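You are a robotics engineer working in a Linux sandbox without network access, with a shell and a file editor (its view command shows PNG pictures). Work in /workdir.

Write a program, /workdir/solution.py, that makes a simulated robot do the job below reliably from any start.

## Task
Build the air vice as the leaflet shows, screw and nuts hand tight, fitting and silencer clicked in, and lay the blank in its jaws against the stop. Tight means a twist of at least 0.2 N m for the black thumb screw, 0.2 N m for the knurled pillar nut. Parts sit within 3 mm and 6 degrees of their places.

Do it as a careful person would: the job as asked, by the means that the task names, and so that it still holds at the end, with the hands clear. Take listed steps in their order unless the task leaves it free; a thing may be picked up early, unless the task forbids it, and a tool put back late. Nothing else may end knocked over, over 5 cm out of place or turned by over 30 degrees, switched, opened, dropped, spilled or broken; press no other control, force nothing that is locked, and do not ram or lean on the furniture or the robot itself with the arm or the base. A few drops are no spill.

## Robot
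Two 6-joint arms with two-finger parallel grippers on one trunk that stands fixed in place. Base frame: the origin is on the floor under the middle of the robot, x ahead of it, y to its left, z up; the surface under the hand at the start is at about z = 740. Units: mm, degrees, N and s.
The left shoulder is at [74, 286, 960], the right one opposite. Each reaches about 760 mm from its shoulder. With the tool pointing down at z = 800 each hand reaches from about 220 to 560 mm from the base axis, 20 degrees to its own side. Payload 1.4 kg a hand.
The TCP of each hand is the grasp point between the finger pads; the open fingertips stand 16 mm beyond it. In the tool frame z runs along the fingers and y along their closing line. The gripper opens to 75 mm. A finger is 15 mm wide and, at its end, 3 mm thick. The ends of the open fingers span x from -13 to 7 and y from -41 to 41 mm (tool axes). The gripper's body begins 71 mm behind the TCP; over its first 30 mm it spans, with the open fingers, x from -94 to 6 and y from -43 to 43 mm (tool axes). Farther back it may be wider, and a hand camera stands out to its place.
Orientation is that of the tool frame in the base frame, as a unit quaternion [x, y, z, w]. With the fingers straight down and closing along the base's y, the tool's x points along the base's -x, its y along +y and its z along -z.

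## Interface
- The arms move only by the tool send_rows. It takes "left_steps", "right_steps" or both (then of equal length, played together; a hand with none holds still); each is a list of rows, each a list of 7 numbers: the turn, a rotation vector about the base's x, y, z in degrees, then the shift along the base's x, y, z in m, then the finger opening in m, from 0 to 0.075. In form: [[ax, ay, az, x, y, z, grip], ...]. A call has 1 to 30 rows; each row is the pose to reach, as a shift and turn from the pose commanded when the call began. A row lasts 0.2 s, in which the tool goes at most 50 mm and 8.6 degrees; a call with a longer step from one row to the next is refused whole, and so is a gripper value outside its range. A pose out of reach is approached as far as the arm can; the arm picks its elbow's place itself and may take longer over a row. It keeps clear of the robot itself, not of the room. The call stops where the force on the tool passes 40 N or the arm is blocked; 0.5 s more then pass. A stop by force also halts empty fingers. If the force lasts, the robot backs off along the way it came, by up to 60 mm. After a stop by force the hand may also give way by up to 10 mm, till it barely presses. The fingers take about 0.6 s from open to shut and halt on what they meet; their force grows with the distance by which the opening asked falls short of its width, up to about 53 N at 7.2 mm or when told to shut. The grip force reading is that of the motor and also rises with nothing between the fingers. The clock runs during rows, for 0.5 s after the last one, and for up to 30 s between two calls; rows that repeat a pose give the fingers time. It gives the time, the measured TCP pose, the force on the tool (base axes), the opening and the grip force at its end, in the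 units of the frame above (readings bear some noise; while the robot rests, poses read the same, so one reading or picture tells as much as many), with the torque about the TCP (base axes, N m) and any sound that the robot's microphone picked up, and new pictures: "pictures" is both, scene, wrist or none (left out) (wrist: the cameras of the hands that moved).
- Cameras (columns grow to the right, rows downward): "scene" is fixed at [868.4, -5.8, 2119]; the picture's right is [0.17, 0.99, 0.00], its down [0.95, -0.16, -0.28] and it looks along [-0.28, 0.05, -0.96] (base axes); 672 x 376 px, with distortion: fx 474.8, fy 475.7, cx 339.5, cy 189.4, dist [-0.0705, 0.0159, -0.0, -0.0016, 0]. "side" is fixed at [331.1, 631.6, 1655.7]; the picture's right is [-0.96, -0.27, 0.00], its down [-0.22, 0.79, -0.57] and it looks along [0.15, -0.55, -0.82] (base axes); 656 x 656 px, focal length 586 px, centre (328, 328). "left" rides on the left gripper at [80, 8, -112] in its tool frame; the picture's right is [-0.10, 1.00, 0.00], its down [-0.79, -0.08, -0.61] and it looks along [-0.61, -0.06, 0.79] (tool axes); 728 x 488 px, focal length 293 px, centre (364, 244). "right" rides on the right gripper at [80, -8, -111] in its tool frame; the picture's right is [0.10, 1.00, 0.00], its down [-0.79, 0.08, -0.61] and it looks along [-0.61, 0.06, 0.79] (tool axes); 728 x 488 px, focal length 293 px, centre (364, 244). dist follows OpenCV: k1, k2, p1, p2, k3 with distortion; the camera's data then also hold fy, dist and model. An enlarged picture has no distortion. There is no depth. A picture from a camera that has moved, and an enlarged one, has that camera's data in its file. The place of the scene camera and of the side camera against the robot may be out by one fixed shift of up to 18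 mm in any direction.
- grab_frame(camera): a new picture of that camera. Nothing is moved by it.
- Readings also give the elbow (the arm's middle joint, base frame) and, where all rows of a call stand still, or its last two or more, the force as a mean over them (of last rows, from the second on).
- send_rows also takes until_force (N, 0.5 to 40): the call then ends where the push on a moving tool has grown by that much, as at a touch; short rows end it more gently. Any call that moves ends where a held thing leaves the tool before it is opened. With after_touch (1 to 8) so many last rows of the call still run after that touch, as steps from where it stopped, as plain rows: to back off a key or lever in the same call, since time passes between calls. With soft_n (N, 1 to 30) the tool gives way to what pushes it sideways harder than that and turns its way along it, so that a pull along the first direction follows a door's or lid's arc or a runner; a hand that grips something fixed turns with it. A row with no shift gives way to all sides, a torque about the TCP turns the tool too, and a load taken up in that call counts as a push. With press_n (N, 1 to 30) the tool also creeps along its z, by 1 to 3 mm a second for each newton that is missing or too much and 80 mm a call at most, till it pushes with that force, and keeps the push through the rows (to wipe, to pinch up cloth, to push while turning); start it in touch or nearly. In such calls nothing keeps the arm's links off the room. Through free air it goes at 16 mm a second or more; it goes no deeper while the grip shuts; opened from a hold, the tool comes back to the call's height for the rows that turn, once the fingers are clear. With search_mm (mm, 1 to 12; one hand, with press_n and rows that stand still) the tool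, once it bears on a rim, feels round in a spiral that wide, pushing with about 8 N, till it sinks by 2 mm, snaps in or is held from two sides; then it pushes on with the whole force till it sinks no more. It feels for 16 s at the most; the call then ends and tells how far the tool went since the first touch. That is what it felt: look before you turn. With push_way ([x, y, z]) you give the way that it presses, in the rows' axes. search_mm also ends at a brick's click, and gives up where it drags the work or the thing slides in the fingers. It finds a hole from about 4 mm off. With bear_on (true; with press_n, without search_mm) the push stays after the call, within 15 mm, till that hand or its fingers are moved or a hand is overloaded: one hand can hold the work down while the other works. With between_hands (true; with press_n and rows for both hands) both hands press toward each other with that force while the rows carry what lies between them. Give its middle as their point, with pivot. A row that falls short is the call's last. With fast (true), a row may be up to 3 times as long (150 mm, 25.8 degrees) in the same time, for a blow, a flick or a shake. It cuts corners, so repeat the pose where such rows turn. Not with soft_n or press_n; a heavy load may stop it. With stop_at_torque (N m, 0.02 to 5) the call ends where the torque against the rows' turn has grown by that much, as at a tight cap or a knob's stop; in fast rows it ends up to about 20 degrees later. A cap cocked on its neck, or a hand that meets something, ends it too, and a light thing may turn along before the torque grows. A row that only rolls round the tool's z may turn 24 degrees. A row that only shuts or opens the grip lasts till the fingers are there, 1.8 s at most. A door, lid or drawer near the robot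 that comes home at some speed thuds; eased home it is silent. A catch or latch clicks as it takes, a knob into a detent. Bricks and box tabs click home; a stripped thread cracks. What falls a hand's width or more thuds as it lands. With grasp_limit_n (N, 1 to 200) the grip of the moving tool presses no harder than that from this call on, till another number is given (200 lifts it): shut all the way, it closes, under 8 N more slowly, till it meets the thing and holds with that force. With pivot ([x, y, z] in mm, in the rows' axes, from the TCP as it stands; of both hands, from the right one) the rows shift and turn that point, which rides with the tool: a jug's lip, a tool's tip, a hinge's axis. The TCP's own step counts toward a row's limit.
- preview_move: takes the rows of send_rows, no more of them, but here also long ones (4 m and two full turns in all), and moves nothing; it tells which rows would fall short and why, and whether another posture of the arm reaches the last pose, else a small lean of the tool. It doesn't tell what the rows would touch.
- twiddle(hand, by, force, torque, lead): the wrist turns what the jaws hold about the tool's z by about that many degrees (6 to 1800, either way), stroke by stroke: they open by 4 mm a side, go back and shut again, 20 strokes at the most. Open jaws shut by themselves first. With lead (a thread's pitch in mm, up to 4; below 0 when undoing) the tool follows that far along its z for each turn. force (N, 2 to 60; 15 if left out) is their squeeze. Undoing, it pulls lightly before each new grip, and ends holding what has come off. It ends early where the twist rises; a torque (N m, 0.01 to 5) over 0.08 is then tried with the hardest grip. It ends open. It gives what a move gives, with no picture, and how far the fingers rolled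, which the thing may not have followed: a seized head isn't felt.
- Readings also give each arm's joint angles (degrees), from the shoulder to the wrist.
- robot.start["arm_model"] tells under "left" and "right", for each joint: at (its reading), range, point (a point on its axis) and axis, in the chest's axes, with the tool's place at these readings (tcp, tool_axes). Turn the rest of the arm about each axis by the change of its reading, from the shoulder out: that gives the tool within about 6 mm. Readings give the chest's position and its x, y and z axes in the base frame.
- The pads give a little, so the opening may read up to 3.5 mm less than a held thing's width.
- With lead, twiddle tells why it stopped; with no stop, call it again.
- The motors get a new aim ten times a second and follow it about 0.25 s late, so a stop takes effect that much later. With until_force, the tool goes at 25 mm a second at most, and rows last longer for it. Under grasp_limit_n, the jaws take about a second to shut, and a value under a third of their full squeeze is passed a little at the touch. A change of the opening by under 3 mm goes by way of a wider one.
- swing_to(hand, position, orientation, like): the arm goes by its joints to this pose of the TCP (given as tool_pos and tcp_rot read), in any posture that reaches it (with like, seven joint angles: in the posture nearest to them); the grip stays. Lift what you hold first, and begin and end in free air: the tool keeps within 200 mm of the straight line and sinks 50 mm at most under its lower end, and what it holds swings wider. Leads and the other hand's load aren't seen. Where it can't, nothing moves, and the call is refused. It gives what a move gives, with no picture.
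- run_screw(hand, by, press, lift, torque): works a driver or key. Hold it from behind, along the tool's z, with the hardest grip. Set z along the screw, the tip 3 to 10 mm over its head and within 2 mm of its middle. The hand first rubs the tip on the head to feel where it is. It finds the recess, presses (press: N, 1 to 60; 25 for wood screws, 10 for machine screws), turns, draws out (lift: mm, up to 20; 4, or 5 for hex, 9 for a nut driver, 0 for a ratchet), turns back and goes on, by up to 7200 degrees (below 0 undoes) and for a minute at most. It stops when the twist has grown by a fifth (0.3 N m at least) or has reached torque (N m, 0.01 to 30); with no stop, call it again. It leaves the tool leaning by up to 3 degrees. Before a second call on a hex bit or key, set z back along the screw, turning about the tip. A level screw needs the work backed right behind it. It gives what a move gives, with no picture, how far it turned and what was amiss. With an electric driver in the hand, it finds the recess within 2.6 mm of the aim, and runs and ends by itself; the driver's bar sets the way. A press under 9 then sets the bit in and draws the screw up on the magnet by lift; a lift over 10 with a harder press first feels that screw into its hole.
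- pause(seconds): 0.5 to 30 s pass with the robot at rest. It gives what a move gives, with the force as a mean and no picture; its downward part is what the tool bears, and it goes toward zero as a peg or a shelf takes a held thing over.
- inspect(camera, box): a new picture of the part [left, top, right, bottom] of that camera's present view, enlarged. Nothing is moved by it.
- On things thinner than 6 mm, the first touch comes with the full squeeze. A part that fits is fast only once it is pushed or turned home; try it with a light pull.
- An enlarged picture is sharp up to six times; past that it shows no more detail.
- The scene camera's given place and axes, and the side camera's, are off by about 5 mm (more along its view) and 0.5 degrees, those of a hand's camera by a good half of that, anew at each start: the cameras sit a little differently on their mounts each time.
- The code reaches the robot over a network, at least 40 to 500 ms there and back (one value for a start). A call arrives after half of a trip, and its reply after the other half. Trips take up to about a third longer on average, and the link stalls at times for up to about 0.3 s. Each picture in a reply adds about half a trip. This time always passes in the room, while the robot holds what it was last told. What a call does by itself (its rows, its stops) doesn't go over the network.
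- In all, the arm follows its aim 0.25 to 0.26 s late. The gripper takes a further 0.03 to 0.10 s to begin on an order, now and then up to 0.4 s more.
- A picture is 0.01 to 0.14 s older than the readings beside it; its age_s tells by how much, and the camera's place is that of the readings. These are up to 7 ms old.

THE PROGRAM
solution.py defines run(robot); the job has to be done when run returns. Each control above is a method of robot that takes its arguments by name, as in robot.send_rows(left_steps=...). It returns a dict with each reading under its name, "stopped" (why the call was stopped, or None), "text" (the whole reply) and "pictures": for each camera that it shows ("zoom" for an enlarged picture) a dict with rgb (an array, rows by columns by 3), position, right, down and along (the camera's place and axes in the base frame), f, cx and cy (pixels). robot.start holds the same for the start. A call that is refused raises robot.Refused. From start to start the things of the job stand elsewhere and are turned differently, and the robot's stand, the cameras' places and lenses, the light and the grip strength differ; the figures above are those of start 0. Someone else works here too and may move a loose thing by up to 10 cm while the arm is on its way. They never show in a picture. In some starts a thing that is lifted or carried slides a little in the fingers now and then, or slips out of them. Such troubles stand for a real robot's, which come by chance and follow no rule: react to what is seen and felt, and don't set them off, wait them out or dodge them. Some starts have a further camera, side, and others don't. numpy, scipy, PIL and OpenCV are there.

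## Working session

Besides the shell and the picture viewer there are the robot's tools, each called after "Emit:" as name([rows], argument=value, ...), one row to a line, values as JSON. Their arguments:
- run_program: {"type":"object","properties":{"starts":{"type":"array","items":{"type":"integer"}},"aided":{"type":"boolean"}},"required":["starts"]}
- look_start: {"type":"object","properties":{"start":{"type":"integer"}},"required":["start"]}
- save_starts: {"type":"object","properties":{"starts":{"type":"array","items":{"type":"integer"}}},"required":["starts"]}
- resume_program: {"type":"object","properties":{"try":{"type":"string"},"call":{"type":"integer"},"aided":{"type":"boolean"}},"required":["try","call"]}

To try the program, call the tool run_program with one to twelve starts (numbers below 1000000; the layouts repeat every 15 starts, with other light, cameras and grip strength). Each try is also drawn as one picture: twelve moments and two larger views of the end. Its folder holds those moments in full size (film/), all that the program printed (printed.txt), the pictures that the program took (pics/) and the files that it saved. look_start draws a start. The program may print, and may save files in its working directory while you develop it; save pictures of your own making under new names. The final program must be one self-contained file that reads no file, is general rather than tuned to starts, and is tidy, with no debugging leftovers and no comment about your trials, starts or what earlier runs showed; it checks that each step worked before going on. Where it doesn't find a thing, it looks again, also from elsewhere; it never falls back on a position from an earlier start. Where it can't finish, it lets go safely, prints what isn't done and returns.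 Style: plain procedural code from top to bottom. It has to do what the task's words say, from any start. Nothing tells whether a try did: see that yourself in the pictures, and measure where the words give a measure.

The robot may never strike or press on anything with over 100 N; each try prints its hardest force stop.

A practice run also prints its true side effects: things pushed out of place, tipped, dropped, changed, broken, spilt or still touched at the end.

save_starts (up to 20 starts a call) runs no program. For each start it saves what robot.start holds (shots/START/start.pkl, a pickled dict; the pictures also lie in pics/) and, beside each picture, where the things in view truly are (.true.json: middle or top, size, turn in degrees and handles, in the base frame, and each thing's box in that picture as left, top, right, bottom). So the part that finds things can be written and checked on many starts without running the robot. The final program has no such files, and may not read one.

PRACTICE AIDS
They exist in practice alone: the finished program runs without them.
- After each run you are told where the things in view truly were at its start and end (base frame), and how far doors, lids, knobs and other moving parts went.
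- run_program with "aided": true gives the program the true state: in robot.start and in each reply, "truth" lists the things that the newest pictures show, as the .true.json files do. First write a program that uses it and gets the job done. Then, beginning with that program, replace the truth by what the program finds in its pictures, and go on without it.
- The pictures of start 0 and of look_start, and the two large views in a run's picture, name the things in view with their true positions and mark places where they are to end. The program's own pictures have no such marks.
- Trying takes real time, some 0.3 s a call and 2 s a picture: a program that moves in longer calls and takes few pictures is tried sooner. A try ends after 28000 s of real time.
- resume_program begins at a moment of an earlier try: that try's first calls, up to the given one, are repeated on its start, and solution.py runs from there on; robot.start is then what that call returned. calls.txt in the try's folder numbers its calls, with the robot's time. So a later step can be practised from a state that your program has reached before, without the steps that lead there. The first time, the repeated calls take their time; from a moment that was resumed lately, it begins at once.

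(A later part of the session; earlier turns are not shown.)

```bash
cd /workdir/dev; cat s3_vision.py s4_arm.py s5_find.py
```

```text
# ---------------------------------------------------------------- fitting shapes to pictures

def make_view(picture, correction=np.eye(4)):
    """A picture with its camera's pose in the map."""
    u, _, vt = np.linalg.svd(np.column_stack([picture["right"], picture["down"], picture["along"]]))
    image = np.ascontiguousarray(picture["rgb"])
    f, cx, cy = picture["f"], picture["cx"] - 0.5, picture["cy"] - 0.5
    if picture.get("dist") is not None:
        lens = np.array([[f, 0, cx], [0, picture.get("fy", f), cy], [0, 0, 1]])
        plain = np.array([[f, 0, cx], [0, f, cy], [0, 0, 1]])
        image = cv2.undistort(image, lens, np.asarray(picture["dist"], float), None, plain)
    read = pose(u @ vt, picture["position"])
    return dict(read=read, T=correction @ read, f=f, c=np.array([cx, cy]), image=image,
                size=np.array(image.shape[1::-1]), cache={})


def project(view, points):
    local = apply(inv(view["T"]), points)
    return local[..., :2] / np.maximum(local[..., 2:], 1) * view["f"] + view["c"], local[..., 2]


def sight(view, pixel):
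    return unit(view["T"][:3, :3] @ np.r_[(pixel - view["c"]) / view["f"], 1])


def on_level(view, pixel, z):
    ray = sight(view, pixel)
    return view["T"][:3, 3] + ray * (z - view["T"][2, 3]) / min(ray[2], -0.02)


def middle(thing):
    return apply(thing["T"], SHAPES[thing["kind"]]["middle"])


def halved(view, level):
    """The picture, halved so many times."""
    if level == 0:
        return view["image"]
    if level not in view["cache"]:
        view["cache"][level] = cv2.pyrDown(halved(view, level - 1).astype(np.float32))
    return view["cache"][level]


def outline(thing, eye):
    """A thing's sharp edges and its round flanks as seen from eye: points, directions, spacing."""
    model = SHAPES[thing["kind"]]
    points, directions = [model["points"]], [model["directions"]]
    eye = apply(inv(thing["T"]), eye)
    for F, r0, z0, r1, z1 in model["cones"]:
        x, y, z = (eye - F[:3, 3]) @ F[:3, :3]
        cosine = (r0 + (r1 - r0) * (z - z0) / (z1 - z0)) / (np.hypot(x, y) + 1e-6)
        for side in (-1, 1) if abs(cosine) < 0.9 else ():
            a = np.arctan2(y, x) + side * np.arccos(cosine)
            ends = apply(F, [[r * np.cos(a), r * np.sin(a), h] for r, h in ((r0, z0), (r1, z1))])
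            flank, along = line_points(*ends, 0.7)
            points.append(flank)
            directions.append(along)
    points = np.vstack(points)
    gaps = np.r_[model["gaps"], np.full(len(points) - len(model["gaps"]), 0.7)]
    return apply(thing["T"], points), np.vstack(directions) @ thing["T"][:3, :3].T, gaps


def hidden(points, eye, solids):
    """Which points the solids hide from eye."""
    covered = np.zeros(len(points), bool)
    length = np.linalg.norm(points - eye, axis=1)
    rays = (points - eye) / length[:, None]
    for solid in solids:
        model, grown = SHAPES[solid["kind"]], solid.get("grown", -0.05)
        to = middle(solid) - eye
        near = np.flatnonzero((to @ to - (rays @ to) ** 2 < (model["radius"] + 3) ** 2) & ~covered)
        if not len(near):
            continue
        start, ways = apply(inv(solid["T"]), eye), rays[near] @ solid["T"][:3, :3]
        to = model["centres"] - start
        i, k = np.nonzero((to * to).sum(1) - (ways @ to.T) ** 2 < (model["radii"] + 2) ** 2)
        outside = (model["planes"][..., :3] @ start + model["planes"][..., 3] - grown)[k]
        slope = np.einsum("npc,nc->np", model["planes"][k, :, :3], ways[i])
        cut = -outside / np.where(np.abs(slope) < 1e-9, 1e-9, slope)
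        enter = np.where(slope <= -1e-9, cut, 0).max(1, initial=0)
        leave = np.where(slope > -1e-9, cut, 1e9).min(1, initial=1e9)
        covered[near[i[enter < np.minimum(leave, length[near[i]])]]] = True
    return covered


def visible_edges(view, things, blockers, pixels=4.0, most=500):
    """Edge points of the things that the view should show: points, directions, the things' doubts."""
    eye = view["T"][:3, 3]
    parts = [outline(thing, eye) for thing in things]
    points, directions, gaps = (np.concatenate(column) for column in zip(*parts))
    doubts = np.concatenate([np.full(len(p[0]), t.get("doubt", 0) if len(things) > 1 else 0)
                             for p, t in zip(parts, things)])
    at, depth = project(view, points)
    share = np.linalg.norm(project(view, points + directions * gaps[:, None])[0] - at, axis=1) / pixels
    share = np.minimum(share, 1) * ((depth > 20) & (at > 3).all(1) & (at < view["size"] - 4).all(1))
    share *= min(1, 2 * most / (share.sum() + 1e-9))
    keep = np.flatnonzero(np.arange(len(share)) * 0.618034 % 1 < share)
    keep = keep[~hidden(points[keep], eye, list(things) + list(blockers))]
    return points[keep], directions[keep], doubts[keep]


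def edge_normals(view, points, directions):
    at = project(view, points)[0]
    along = unit(project(view, points + 0.05 * directions)[0] - at)
    return at, along[:, ::-1] * [-1, 1]


def edges_across(view, at, normals, reach):
    """For each pixel, the offsets and strengths (0 to 1) of the sharp steps along its normal."""
    level = int(np.clip(np.log2(reach / 5), 0, 3))
    scale = 2 ** level
    steps = np.arange(-int(reach / scale) - 5, int(reach / scale) + 6)
    grid = at[:, None] / scale + steps[:, None] * normals[:, None]
    image = halved(view, level)
    rows = [cv2.remap(image, (grid + side * (normals[:, ::-1] * [1, -1])[:, None]).astype(np.float32), None,
                      cv2.INTER_LINEAR, borderMode=cv2.BORDER_REPLICATE).astype(np.float32)
            for side in (-1.8, -0.6, 0.6, 1.8)]
    kernel = np.array([[0.10, 0.08, -0.25, -0.55, 0, 0.55, 0.25, -0.08, -0.10]], np.float32)
    step = np.linalg.norm(cv2.filter2D(sum(rows) / 4, -1, kernel), axis=2)[:, 3:-3]
    slant = np.linalg.norm(cv2.blur(rows[3] + rows[2] - rows[1] - rows[0], (3, 1)), axis=2)[:, 4:-4] / 4
    before, here, after = step[:, :-2], step[:, 1:-1], step[:, 2:]
    peak = (here > before) & (here >= after)
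    offsets = steps[4:-4] + np.where(peak, (after - before) / (2 * (2 * here - before - after) + 1e-6), 0)
    grain = view_grain(view) / scale ** 0.7 + 0.8
    power = (here / (grain + 1.2 * slant)) ** 3
    strength = peak * power / (1 + power) * (here > 0.3 * cv2.dilate(here, np.ones((1, 9), np.uint8)))
    return offsets * scale, strength * (0.7 + 0.3 * here / (here + 6 * grain))


def view_grain(view):
    if "grain" not in view["cache"]:
        rows = view["image"][::6].astype(np.float32)
        view["cache"]["grain"] = 0.9 * np.median(np.linalg.norm(rows[:, 2:] - rows[:, :-2], axis=2))
    return view["cache"]["grain"]


def moved(things, X):
    return [dict(thing, T=X @ thing["T"]) for thing in things]


def fit(things, views, blockers, prior, pivot, reach, start=np.eye(4), most=500):
    """Finds the motion X of the things, taken as one body, that lays their edges on the pictures'.

    prior is X's covariance about pivot, reach how far off (mm) start may be. Gives X, what the
    pictures alone know of it, the share of the edges that were found and their number.
    """
    X, stiffness = start, np.linalg.inv(prior)
    scales = [view["f"] / np.linalg.norm(apply(X, pivot) - view["T"][:3, 3]) for view in views]
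    stages = int(np.clip(np.ceil(np.log2(reach * max(scales) / 2)), 1, 5))
    for stage in range(stages + 1):
        if stage in (0, stages - 1):
            seen = [visible_edges(view, moved(things, X), blockers, most=most) for view in views]
            seen_at = X
        data = []
        for view, scale, (points, directions, doubts) in zip(views, scales, seen):
            if len(points) > 3:
                since = X @ inv(seen_at)
                width = 2.0 if stage == stages else max(reach * scale / 2 ** stage, 2.5)
                at, normals = edge_normals(view, apply(since, points), directions @ since[:3, :3].T)
                slack = doubts * view["f"] / project(view, points)[1]
                data.append((view, apply(inv(seen_at), points), at, normals, np.hypot(width / 2, slack), slack,
                             *edges_across(view, at, normals, width + min(2 * slack.max(), 5))))
        for _ in range(4):
            known, pull, found, count = np.zeros((6, 6)), np.zeros(6), 0.0, 0
            for view, points, at, normals, width, slack, offsets, strength in data:
                points = apply(X, points)
                now, depth = project(view, points)
                miss = offsets - ((now - at) * normals).sum(1)[:, None]
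                weights = strength * np.exp(-0.5 * (miss / width[:, None]) ** 2)
                total = weights.sum(1)
                error = (weights ** 2 * miss).sum(1) / ((weights ** 2).sum(1) + 1e-12)
                push = np.c_[normals * view["f"], -((now - view["c"]) * normals).sum(1)] / depth[:, None]
                push = push @ view["T"][:3, :3].T
                J = np.c_[push, np.cross(points - apply(X, pivot), push)]
                trust = total ** 2 / (total ** 2 + 0.08) / (0.6 * width ** 3 + 12 * slack ** 2)
                known += J.T @ (J * trust[:, None])
                pull += J.T @ (trust * error)
                found += np.minimum(weights.max(1) * 1.4, 1).sum()
                count += len(points)
            twist = np.linalg.solve(known + stiffness, pull - stiffness @ pose_twist(X, pivot))
            X = twist_pose(twist, apply(X, pivot)) @ X
    twist = pose_twist(X, pivot)
    odd = max(twist @ stiffness @ twist - 16, 0)
    return dict(X=X, known=known, support=found / max(count, 1) - 0.006 * odd, count=count)


def edge_maps(view, level):
    """Eight maps (0 to 255) of how clearly an edge of each direction runs close by each pixel."""
    if ("edges", level) not in view["cache"]:
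        image = halved(view, level).astype(np.float32)
        image = cv2.GaussianBlur(image, (0, 0), 0.7) - 0.9 * cv2.GaussianBlur(image, (0, 0), 2.2)
        gx, gy = cv2.Sobel(image, -1, 1, 0), cv2.Sobel(image, -1, 0, 1)
        xx, yy, xy = (cv2.transform(g, np.ones((1, 3))) for g in (gx * gx, gy * gy, gx * gy))
        energy = np.hypot(xx - yy, 2 * xy) + 1e-6
        clear = energy / (energy + (3.2 * view_grain(view) / 1.6 ** level + 7) ** 2)
        clear *= energy > 0.25 * cv2.dilate(energy, np.ones((5, 5), np.uint8))
        cosine, sine = (xx - yy) / energy, 2 * xy / energy
        maps = []
        for angle in np.arange(8) * np.pi / 4:
            match = np.clip((cosine * float(np.cos(angle)) + sine * float(np.sin(angle)) - 0.55) * 3, 0, 1)
            near = cv2.GaussianBlur(cv2.dilate(match * clear, np.ones((3, 3), np.uint8)), (0, 0), 1.0)
            maps.append(np.clip(near - 0.6 * cv2.blur(near, (21, 21)), 0, 1) * 255)
        view["cache"]["edges", level] = np.array(maps, np.uint8)
    return view["cache"]["edges", level]


def edge_scores(view, points, directions, level, reach):
    """How well the edge points match the picture for each shift (in pixels of that level)."""
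    stride = len(points) // 200 + 1
    at, normals = edge_normals(view, points[::stride], directions[::stride])
    channels = np.rint(np.arctan2(normals[:, 1], normals[:, 0]) * 8 / np.pi).astype(int) % 8
    maps, total = edge_maps(view, level), np.zeros((2 * reach + 1,) * 2, np.uint16)
    for channel, (u, v) in zip(channels, np.rint(at / 2 ** level - reach).astype(int).tolist()):
        u0, u1, v0, v1 = max(u, 0), min(u + len(total), maps.shape[2]), max(v, 0), min(v + len(total), maps.shape[1])
        if u0 < u1 and v0 < v1:
            total[v0 - v:v1 - v, u0 - u:u1 - u] += maps[channel, v0:v1, u0:u1]
    return total / (255 * len(at))


def search(things, views, blockers, prior, pivot, tries, level=1):
    """Like fit, where the prior is too wide for it: tries poses from the prior in the first view."""
    view, random = views[0], np.random.default_rng(1)
    points, directions, _ = visible_edges(view, things, blockers, 4.0, 200)
    if len(points) < 8:
        return dict(X=np.eye(4), known=np.zeros((6, 6)), support=0.0, count=0)
    centre = points[np.linalg.norm(points - np.median(points, axis=0), axis=1).argmin()]
    home, depth = project(view, centre)
    H = np.array([project(view, apply(twist_pose(1e-3 * e, pivot), centre))[0] - home for e in np.eye(6)]).T * 1e3
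    in_picture = H @ prior @ H.T
    gain = prior @ H.T @ np.linalg.inv(in_picture)
    reach = int(min(3.2 * np.sqrt(np.linalg.eigvalsh(in_picture).max()), 220) / 2 ** level) + 2
    shifts = (np.mgrid[-reach:reach + 1, -reach:reach + 1][::-1].transpose(1, 2, 0)) * 2 ** level
    unlikely = 0.004 * ((shifts @ np.linalg.inv(in_picture)) * shifts).sum(2)
    guesses = []
    for i in range(tries):
        twist = np.linalg.cholesky(prior) @ random.standard_normal(6) * (i > 0)
        twist -= gain @ H @ twist
        X = twist_pose(twist, pivot)
        scores = edge_scores(view, apply(X, points), directions @ X[:3, :3].T, level, reach) - unlikely
        aim = project(view, apply(X, centre))[0] + shifts.reshape(-1, 2)[scores.argmax()]
        for _ in range(2):
            twist += gain @ (aim - project(view, apply(twist_pose(twist, pivot), centre))[0])
        guesses.append((scores.max(), twist_pose(twist, pivot)))
    guesses.sort(key=lambda guess: -guess[0])
    fits = [fit(things, views, blockers, prior, pivot, 5 * 2 ** level * depth / view["f"], X, 250)
            for _, X in guesses[:1 + tries // 12]]
    best = max(fits, key=lambda f: f["support"] * min(1, f["count"] / (0.6 * len(points))))
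    return fit(things, views, blockers, prior, pivot, 3 * depth / view["f"], best["X"])


# ---------------------------------------------------------------- the arms' geometry

LIMITS = np.array([[-125, -60, 20, -85, -80, -115], [125, 112, 165, 85, 80, 115]], float)
FRICTION = np.array([0.45, 1.5, 1.1, 1.05, 0.75, 0.6])  # degrees by which each joint trails its command
DRAG = np.array([0, 0, 0, 0.5, 0.5, 0.5])  # rows by which the wrist's joints lag behind the others
STIFFNESS = np.array([80, 80, 80, 10, 10, 10]) * 1000 * np.radians(1) ** 2  # N mm per square degree
WRIST = np.array([-44.0, 0.0, -166.3])
OFFSET, UPPER_ARM, FOREARM, CROOK, WRIST_LINK = 20.0, 264.0, 252.24, 13.76, 74.0
SPAN, OPEN = 514.0, 75.0
PAD = np.array([0.0, 0.0, 10.0])  # the point of the tool frame that pinches
FLEX = 0.45  # mm that the arm bends, unseen by its motors, for each newton of push


def tool_pose(arm, angles):
    """The tool's pose at these joint angles, and its twist for a degree of each joint."""
    links = ((0, 0, 0), (OFFSET, 0, 0), (0, 0, UPPER_ARM), ry(-CROOK) @ (0, 0, FOREARM), (0, 0, WRIST_LINK), (0, 0, 0))
    T, axes, points = pose(p=arm.shoulder), [], []
    for link, axis, angle in zip(links, (2, 1, 1, 1, 0, 2), np.radians(angles)):
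        T = T @ pose(rot(np.eye(3)[axis] * angle), link)
        axes.append(T[:3, axis])
        points.append(T[:3, 3])
    T = T @ pose(p=-WRIST)
    return T, np.radians(np.vstack([np.cross(axes, T[:3, 3] - points).T, np.transpose(axes)]))


def joint_angles(arm, T):
    """The joint angles for one tool pose or a stack of them, and by how much (mm) the arm is too short."""
    R = T[..., :3, :3]
    x, y, z = np.moveaxis(R @ WRIST + T[..., :3, 3] - arm.shoulder, -1, 0)
    swing = np.arctan2(y, x)
    c, s = np.cos(swing)[..., None], np.sin(swing)[..., None]
    outward, sideways = c * R[..., 0, :] + s * R[..., 1, :], c * R[..., 1, :] - s * R[..., 0, :]
    pitch = np.arctan2(outward[..., 2], R[..., 2, 2]) % (2 * np.pi)
    out, up = np.hypot(x, y) - OFFSET - WRIST_LINK * np.sin(pitch), z - WRIST_LINK * np.cos(pitch)
    span = np.clip(np.hypot(out, up), 20, SPAN)
    elbow = np.arccos((span ** 2 - UPPER_ARM ** 2 - FOREARM ** 2) / (2 * UPPER_ARM * FOREARM))
    shoulder = np.arctan2(out, up) - np.arctan2(FOREARM * np.sin(elbow), UPPER_ARM + FOREARM * np.cos(elbow))
    elbow = elbow + np.radians(CROOK)
    angles = [swing, shoulder, elbow, pitch - shoulder - elbow, -np.arcsin(np.clip(sideways[..., 2], -1, 1)),
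              np.arctan2(sideways[..., 0], sideways[..., 1])]
    return np.degrees(np.stack(angles, -1)), np.hypot(out, up) - SPAN


def make_arm(name, side):
    """An arm. Its error, which the hand camera measures, is a shift, six joint offsets and a sag."""
    return SimpleNamespace(
        name=name, side=side, shoulder=np.array([60.0, 300 * side, 960]), camera=None, local=np.eye(4),
        error=np.r_[np.zeros(9), 0.3], doubt=np.diag(np.square([18, 18, 3, 0.8, 0.8, 0.8, 2.2, 1.8, 2.8, 0.3])),
        angles=None, sent=None, grip=OPEN, opening=OPEN, held=None, load=np.zeros(6), trim=np.zeros(6), parked=False)


def sag(angles):
    """How much the arm's weight bends each joint, relatively."""
    upper, fore, wrist = np.moveaxis(np.sin(np.radians(np.cumsum(angles[..., 1:4], -1) - (0, CROOK, 0))), -1, 0)
    return np.stack([0 * upper, upper + 0.6 * fore + 0.2 * wrist, 1.5 * fore + 0.45 * wrist, wrist, 0 * upper, 0 * upper], -1)


def hand(arm, angles=None):
    """Where the tool truly is at these joint readings, or at the present ones."""
    angles = arm.angles if angles is None else angles
    return arm.local @ shifted(tool_pose(arm, angles + arm.error[3:9] + arm.error[9] * sag(angles))[0], arm.error[:3])


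def readings_for(arm, T):
    """The joint readings that put the tool at a pose or a stack of them, and the room left to the arm's limits."""
    T = pose(p=-arm.error[:3]) @ inv(arm.local) @ T
    angles, short = joint_angles(arm, T)
    angles = angles - arm.error[3:9]
    angles = angles - arm.error[9] * sag(angles)
    room = np.minimum(np.minimum(angles - LIMITS[0], LIMITS[1] - angles).min(-1), -short)
    return np.clip(angles, *LIMITS), room


# ---------------------------------------------------------------- finding things

def overhead(views, area, scale=1.6):
    """Joins views from one place into one that looks straight down on area (x0, x1, y0, y1).

    The first view is the widest, and the others take over its brightness.
    """
    eye = views[0]["T"][:3, 3]
    size = np.array([area[3] - area[2], area[1] - area[0]]) * scale // 2 * 2
    top = dict(T=pose(rz(90) @ DOWN, eye), f=scale * (eye[2] - TABLE), size=size.astype(int), cache={},
               c=np.array([area[3] - eye[1], area[1] - eye[0]]) * scale)
    total, weights = 0, 0
    for i, view in enumerate(views):
        to, of = (np.array([[v["f"], 0, v["c"][0]], [0, v["f"], v["c"][1]], [0, 0, 1]]) @ v["T"][:3, :3].T
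                  for v in (top, view))
        ramp = np.minimum(*np.meshgrid(*(np.minimum(np.arange(n), np.arange(n)[::-1]) for n in view["size"])))
        layers = np.dstack([view["image"], np.minimum(ramp, 25)]).astype(np.uint8)
        layers = cv2.warpPerspective(layers, to @ np.linalg.inv(of), top["size"])
        image, weight = layers[..., :3].astype(np.float32), layers[..., 3:].astype(np.float32)
        if i == 0:
            wide, total, weights = image, image * 0.5, np.full_like(weight, 0.5)
        both = (weight[::8, ::8, 0] > 0) & (wide[::8, ::8, 1] > 0)
        if i and both.any():
            total += image * np.median((wide[::8, ::8][both] + 1) / (image[::8, ::8][both] + 1), axis=0) * weight
            weights += weight
    top["image"] = np.clip(total / weights, 0, 255).astype(np.uint8)
    return top


# Colours are logarithms of red / green, green / blue and green, less the table's: (mean, tolerance).
STEEL, BLACK = ((-0.23, -0.29, 0.5), (0.08, 0.1, 0.6)), ((-0.23, -0.31, -0.5), (0.08, 0.1, 0.45))
TINTS = dict(base=((-0.33, -0.42, 0), (0.12, 0.12, 0.5)), rack=((-0.03, 0.01, 0.22), (0.08, 0.12, 0.14)),
             fixed=BLACK, screw=BLACK, slider=((0.8, -0.1, -0.5), (0.35, 0.25, 0.9)),
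             keeper=((-0.1, 0.4, 0.5), (0.16, 0.45, 0.7)), guard=((-0.05, 0.85, 0.4), (0.13, 0.3, 0.6)),
             pin=((0.4, 0.3, 0), (0.15, 0.3, 0.6)), fitting=((-0.8, -0.85, -0.2), (0.35, 0.35, 1.1)),
             silencer=((0.1, 0.55, -0.1), (0.12, 0.25, 0.7)), table=((0, 0, 0), (0.08, 0.12, 0.8)))
KINDS = dict(cylinder=1, slider=1, fixed=1, blank=1, guard=1, keeper=2, soft=2, screw=1, nut=4, spacer=1, pin=1,
             fitting=1, silencer=1, dowel=2)
LOOK_ALIKE = dict(base=[0, 180], rack=[0, 180], keeper=[0, 180], fixed=[0, 180], blank=[0, 90])


def tint_map(top, kind):
    """How well (0 to 1) each pixel of the halved view has the colour of that kind of thing."""
    if "colours" not in top["cache"]:
        colours = cv2.transform(np.log(halved(top, 1) + 3), np.array([[1.0, -1, 0], [0, 1, -1], [0, 1, 0]]))
        sample = colours[::4, ::4].reshape(-1, 3)
        wood = sample[(np.abs(sample[:, :2] - (0.28, 0.33)) < (0.14, 0.15)).all(1)]
        colours -= np.float32(np.median(wood, axis=0) if len(wood) else (0.27, 0.31, 4.8))
        sample = colours[::8, ::8]
        wood = np.float32((np.abs(sample) < (0.1, 0.15, 0.8)).all(2))
        light = cv2.GaussianBlur(sample[..., 2] * wood, (0, 0), 14) / (cv2.GaussianBlur(wood, (0, 0), 14) + 1e-3)
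        colours[..., 2] -= cv2.resize(light, colours.shape[1::-1])
        top["cache"]["colours"] = colours
    mean, tolerance = np.float32(TINTS.get(kind, STEEL))
    odd = cv2.transform(np.square((top["cache"]["colours"] - mean) / tolerance), np.ones((1, 3)))
    return np.exp(-0.5 * odd * np.sqrt(odd))


def paint(mask, pixels, value):
    cv2.fillConvexPoly(mask, cv2.convexHull(np.rint(pixels).clip(-9999, 9999).astype(np.int32)), value)
    return mask


def table_top(top):
    """Marks in the view where things on the table may show, and gives the table's corners."""
    wood = cv2.morphologyEx(np.uint8(tint_map(top, "table") > 0.3), cv2.MORPH_OPEN, np.ones((9, 9)))
    rim = max(cv2.findContours(wood, cv2.RETR_EXTERNAL, cv2.CHAIN_APPROX_SIMPLE)[0], key=cv2.contourArea)
    top["table"] = cv2.dilate(paint(0 * wood, rim, 1), np.ones((31, 31)))
    return np.array([on_level(top, 2.0 * pixel, TABLE) for pixel in cv2.convexHull(rim)[:, 0]])


def unexplained(top, things):
    """1 where the halved view shows none of the known things, or only the rack's board."""
    mask = cv2.erode(np.uint8(halved(top, 1)[..., 1] > 0), np.ones((7, 7)))
    for thing in things:
        for piece in SHAPES[thing["kind"]]["pieces"][thing["kind"] == "rack":]:
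            paint(mask, project(top, apply(thing["T"], piece))[0] / 2, 0)
    return mask


def rests(kind):
    """The poses in which a thing can lie on a level surface, the upright one first."""
    model = SHAPES[kind]
    volumes = [ConvexHull(piece).volume for piece in model["pieces"]]
    planes = ConvexHull(model["corners"] - np.average(model["centres"], 0, volumes)).equations
    ups = [UP]
    for plane in planes:
        up = -plane[:3] if kind not in ROUND else np.array([np.hypot(*plane[:2]), 0, -plane[2]])
        if plane[3] > planes[planes[:, :3] @ plane[:3] > 0.7, 3].max() - 0.01 and max(ups @ up) < 0.99:
            ups.append(up)
    return [resting(kind, turn_onto(up + (1e-6, 0, 0), UP)) for up in ups]


def resting(kind, R):
    """The pose with that turn which puts a thing on z = 0, its middle over the origin."""
    model = SHAPES[kind]
    return pose(R, -np.r_[(R @ model["middle"])[:2], (model["corners"] @ R[2]).min()])


def stencil(kind, rest):
    """What shows of a thing from straight above: edge points, their directions, points just inside and outside."""
    thing, eye = dict(kind=kind, T=rest), UP * 900
    points, directions, gaps = outline(thing, eye)
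    shown = ~hidden(points, eye, [thing]) & (np.abs(directions[:, 2]) < 0.95)
    length = np.cumsum(gaps * shown)
    chosen = np.searchsorted(length, (np.arange(70) + 0.5) / 70 * length[-1])
    points, directions = points[chosen], directions[chosen]
    across = unit(np.cross(directions, UP)) * np.clip(SHAPES[kind]["radius"] / 20, 2.5, 5)
    beside = np.vstack([points + across, points - across])
    inside = hidden(eye + (beside - eye) * 1.2, eye, [thing])
    return points, directions, beside[inside][::2], beside[~inside][::2]


def sightings(top, tint, kind, rest, most):
    """The best places for a thing in that rest: score, pose about a point of it, that point's height and pixel."""
    points, directions, inside, outside = stencil(kind, rest)
    anchor, extent = points.mean(0), np.ptp(points[:, :2], axis=0)
    offsets, depth = np.vstack([points, inside, outside]) - anchor, top["T"][2, 3] - TABLE - anchor[2]
    maps = np.concatenate([edge_maps(top, 1), np.uint8(tint * 255)[None]]).ravel()
    likely = cv2.blur(tint, (int(0.5 * extent.min()) + 4,) * 2) * top["table"]
    stride = 1 if extent.max() < 40 else 2
    pixels = np.argwhere(likely[::stride, ::stride] > (0.22 if extent.max() > 100 else 0.1))[:, ::-1] * stride
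    parallax = np.rint(offsets[:, 2, None, None] / depth * (pixels - top["c"] / 2)).astype(np.int32)
    spots = (pixels + parallax) @ [1, tint.shape[1]]
    best, turns = np.zeros(len(pixels)), np.zeros(len(pixels))
    span = 45 if kind == "leaflet" else 0.1 if kind in ROUND and abs(rest[2, 2]) > 0.99 else 180
    for turn in np.arange(-span, span, np.clip(300 / extent.max(), 1.4, 15)):
        axes = rz(-turn) @ top["T"][:3, :2]
        along, channels = directions @ axes, np.full(len(offsets), 8)
        channels[:len(along)] = np.rint(np.arctan2(along[:, 0], -along[:, 1]) * 8 / np.pi) % 8
        at = np.rint(offsets @ axes * top["f"] / 2 / depth).astype(int) @ [1, tint.shape[1]] + channels * tint.size
        under = np.split(maps.take(at[:, None] + spots, mode="clip"), [len(points), len(points) + len(inside)])
        edges, within, beyond = (rows.sum(0, dtype=np.uint16) / (255 * max(len(rows), 1)) for rows in under)
        score = (edges + 0.05) * (within - 0.5 * beyond)
        turns[score > best] = turn
        best = np.maximum(best, score)
    found = []
    while len(found) < most and best.max(initial=0) > 0.03:
        i = best.argmax()
        found.append((best[i], pose(rz(turns[i])) @ shifted(rest, -anchor), anchor[2], 2.0 * pixels[i]))
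        best[np.linalg.norm(pixels - pixels[i], axis=1) < max(10, 0.25 * extent.min())] = 0
    return found


def levels(things, kind, T):
    """The heights at which a thing with its foot about there may stand."""
    found = {0}
    for thing in things:
        x, y, _ = apply(inv(thing["T"]), T[:3, 3])
        if thing["kind"] == "rack" and abs(x) < 140 and abs(y) < 57:
            found = {RACK_TOP} | (found if abs(x) > 130 or abs(y) > 47 or lean(T) > 5 else set())
            if kind in ROUND and min(np.hypot(x - hole[0], y - hole[1]) for hole in RACK_HOLES) < 3:
                found.add(dict(pin=4, dowel=4, screw=4, silencer=8, fitting=8).get(kind, RACK_TOP))
        if thing["kind"] == "base" and abs(x) < 135 and abs(y) < 65:
            found = {DECK, RAIL} | (found if lean(T) > 5 else set())
    return found


def candidates(top, others, things, kind, poses, most):
    """Things of a kind that the view from above shows besides the known ones."""
    tint = tint_map(top, kind)
    if kind not in ("rack", "slider", "fitting", "silencer"):
        tint = np.maximum(tint, (tint_map(top, "table") < 0.1) * np.where(halved(top, 1)[..., 1] > 215, 0.7, 0.4))
    tint = np.float32(tint * unexplained(top, things))
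    seen = sorted((s for rest in poses for s in sightings(top, tint, kind, rest, most)), key=lambda s: -s[0])
    found = []
    for score, T, height, pixel in seen[:most + len(poses) - 1]:
        for level, turn in itertools.product((0, 4, 8, RACK_TOP, DECK, RAIL), LOOK_ALIKE.get(kind, [0])):
            thing = dict(kind=kind, T=shifted(T, on_level(top, pixel, TABLE + level + height)), doubt=1.5)
            thing["T"] = about(rz(turn), middle(thing)) @ thing["T"]
            if level in levels(things, kind, thing["T"]):
                loose = 0.3 if lean(T) < 1 else 6
                prior = spread((3, 3, 15 if kind == "base" else loose), (loose, loose, 5))
                result = fit([thing], [top] + others, things, prior, middle(thing), 3)
                clear = (result["support"] + score) * min(1, result["count"] / 12) - 0.1 * (lean(T) > 1)
                found.append(dict(thing, T=result["X"] @ thing["T"], clear=clear))
    return found


def inside(points, thing, grown=0.0):
    """Which points lie within the thing."""
    planes = SHAPES[thing["kind"]]["planes"]
    return (planes[..., :3] @ apply(inv(thing["T"]), points).T + planes[..., 3:] < grown).all(1).any(0)


def overlap(eye, one, other):
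    """Whether two things that were seen from eye can only be two readings of the same thing."""
    def covered(a, b):
        points = apply(a["T"], SHAPES[a["kind"]]["corners"]) * 0.6 + 0.4 * middle(a)
        return hidden(eye + 1.2 * (points - eye), eye, [b]).mean() + 2 * inside(points, b).mean()
    return max(covered(one, other), covered(other, one)) > 0.45


def find(top, others, things, wanted, lying, least):
    """Adds to things the clearest sightings of the wanted kinds, up to their numbers."""
    found = []
    for kind, number in wanted.items():
        poses = [T for i, T in enumerate(rests(kind)) if i == 0 or lying or kind == "nut" and lean(T) > 170]
        poses += [resting(kind, ry(angle)) for angle in (25, 45, 65, 135) if lying and kind in ROUND]
        if len(of_kind(things, kind)) < number:
            found += candidates(top, others, things, kind, poses, number + 2)
    before = len(things)
    for thing in sorted(found, key=lambda thing: -thing["clear"]):
        if (thing["clear"] > least and len(of_kind(things, thing["kind"])) < wanted[thing["kind"]]
                and not any(overlap(top["T"][:3, 3], thing, other) for other in things[before:])):
            things.append(thing)


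def of_kind(things, kind):
    return [thing for thing in things if thing["kind"] == kind]
```

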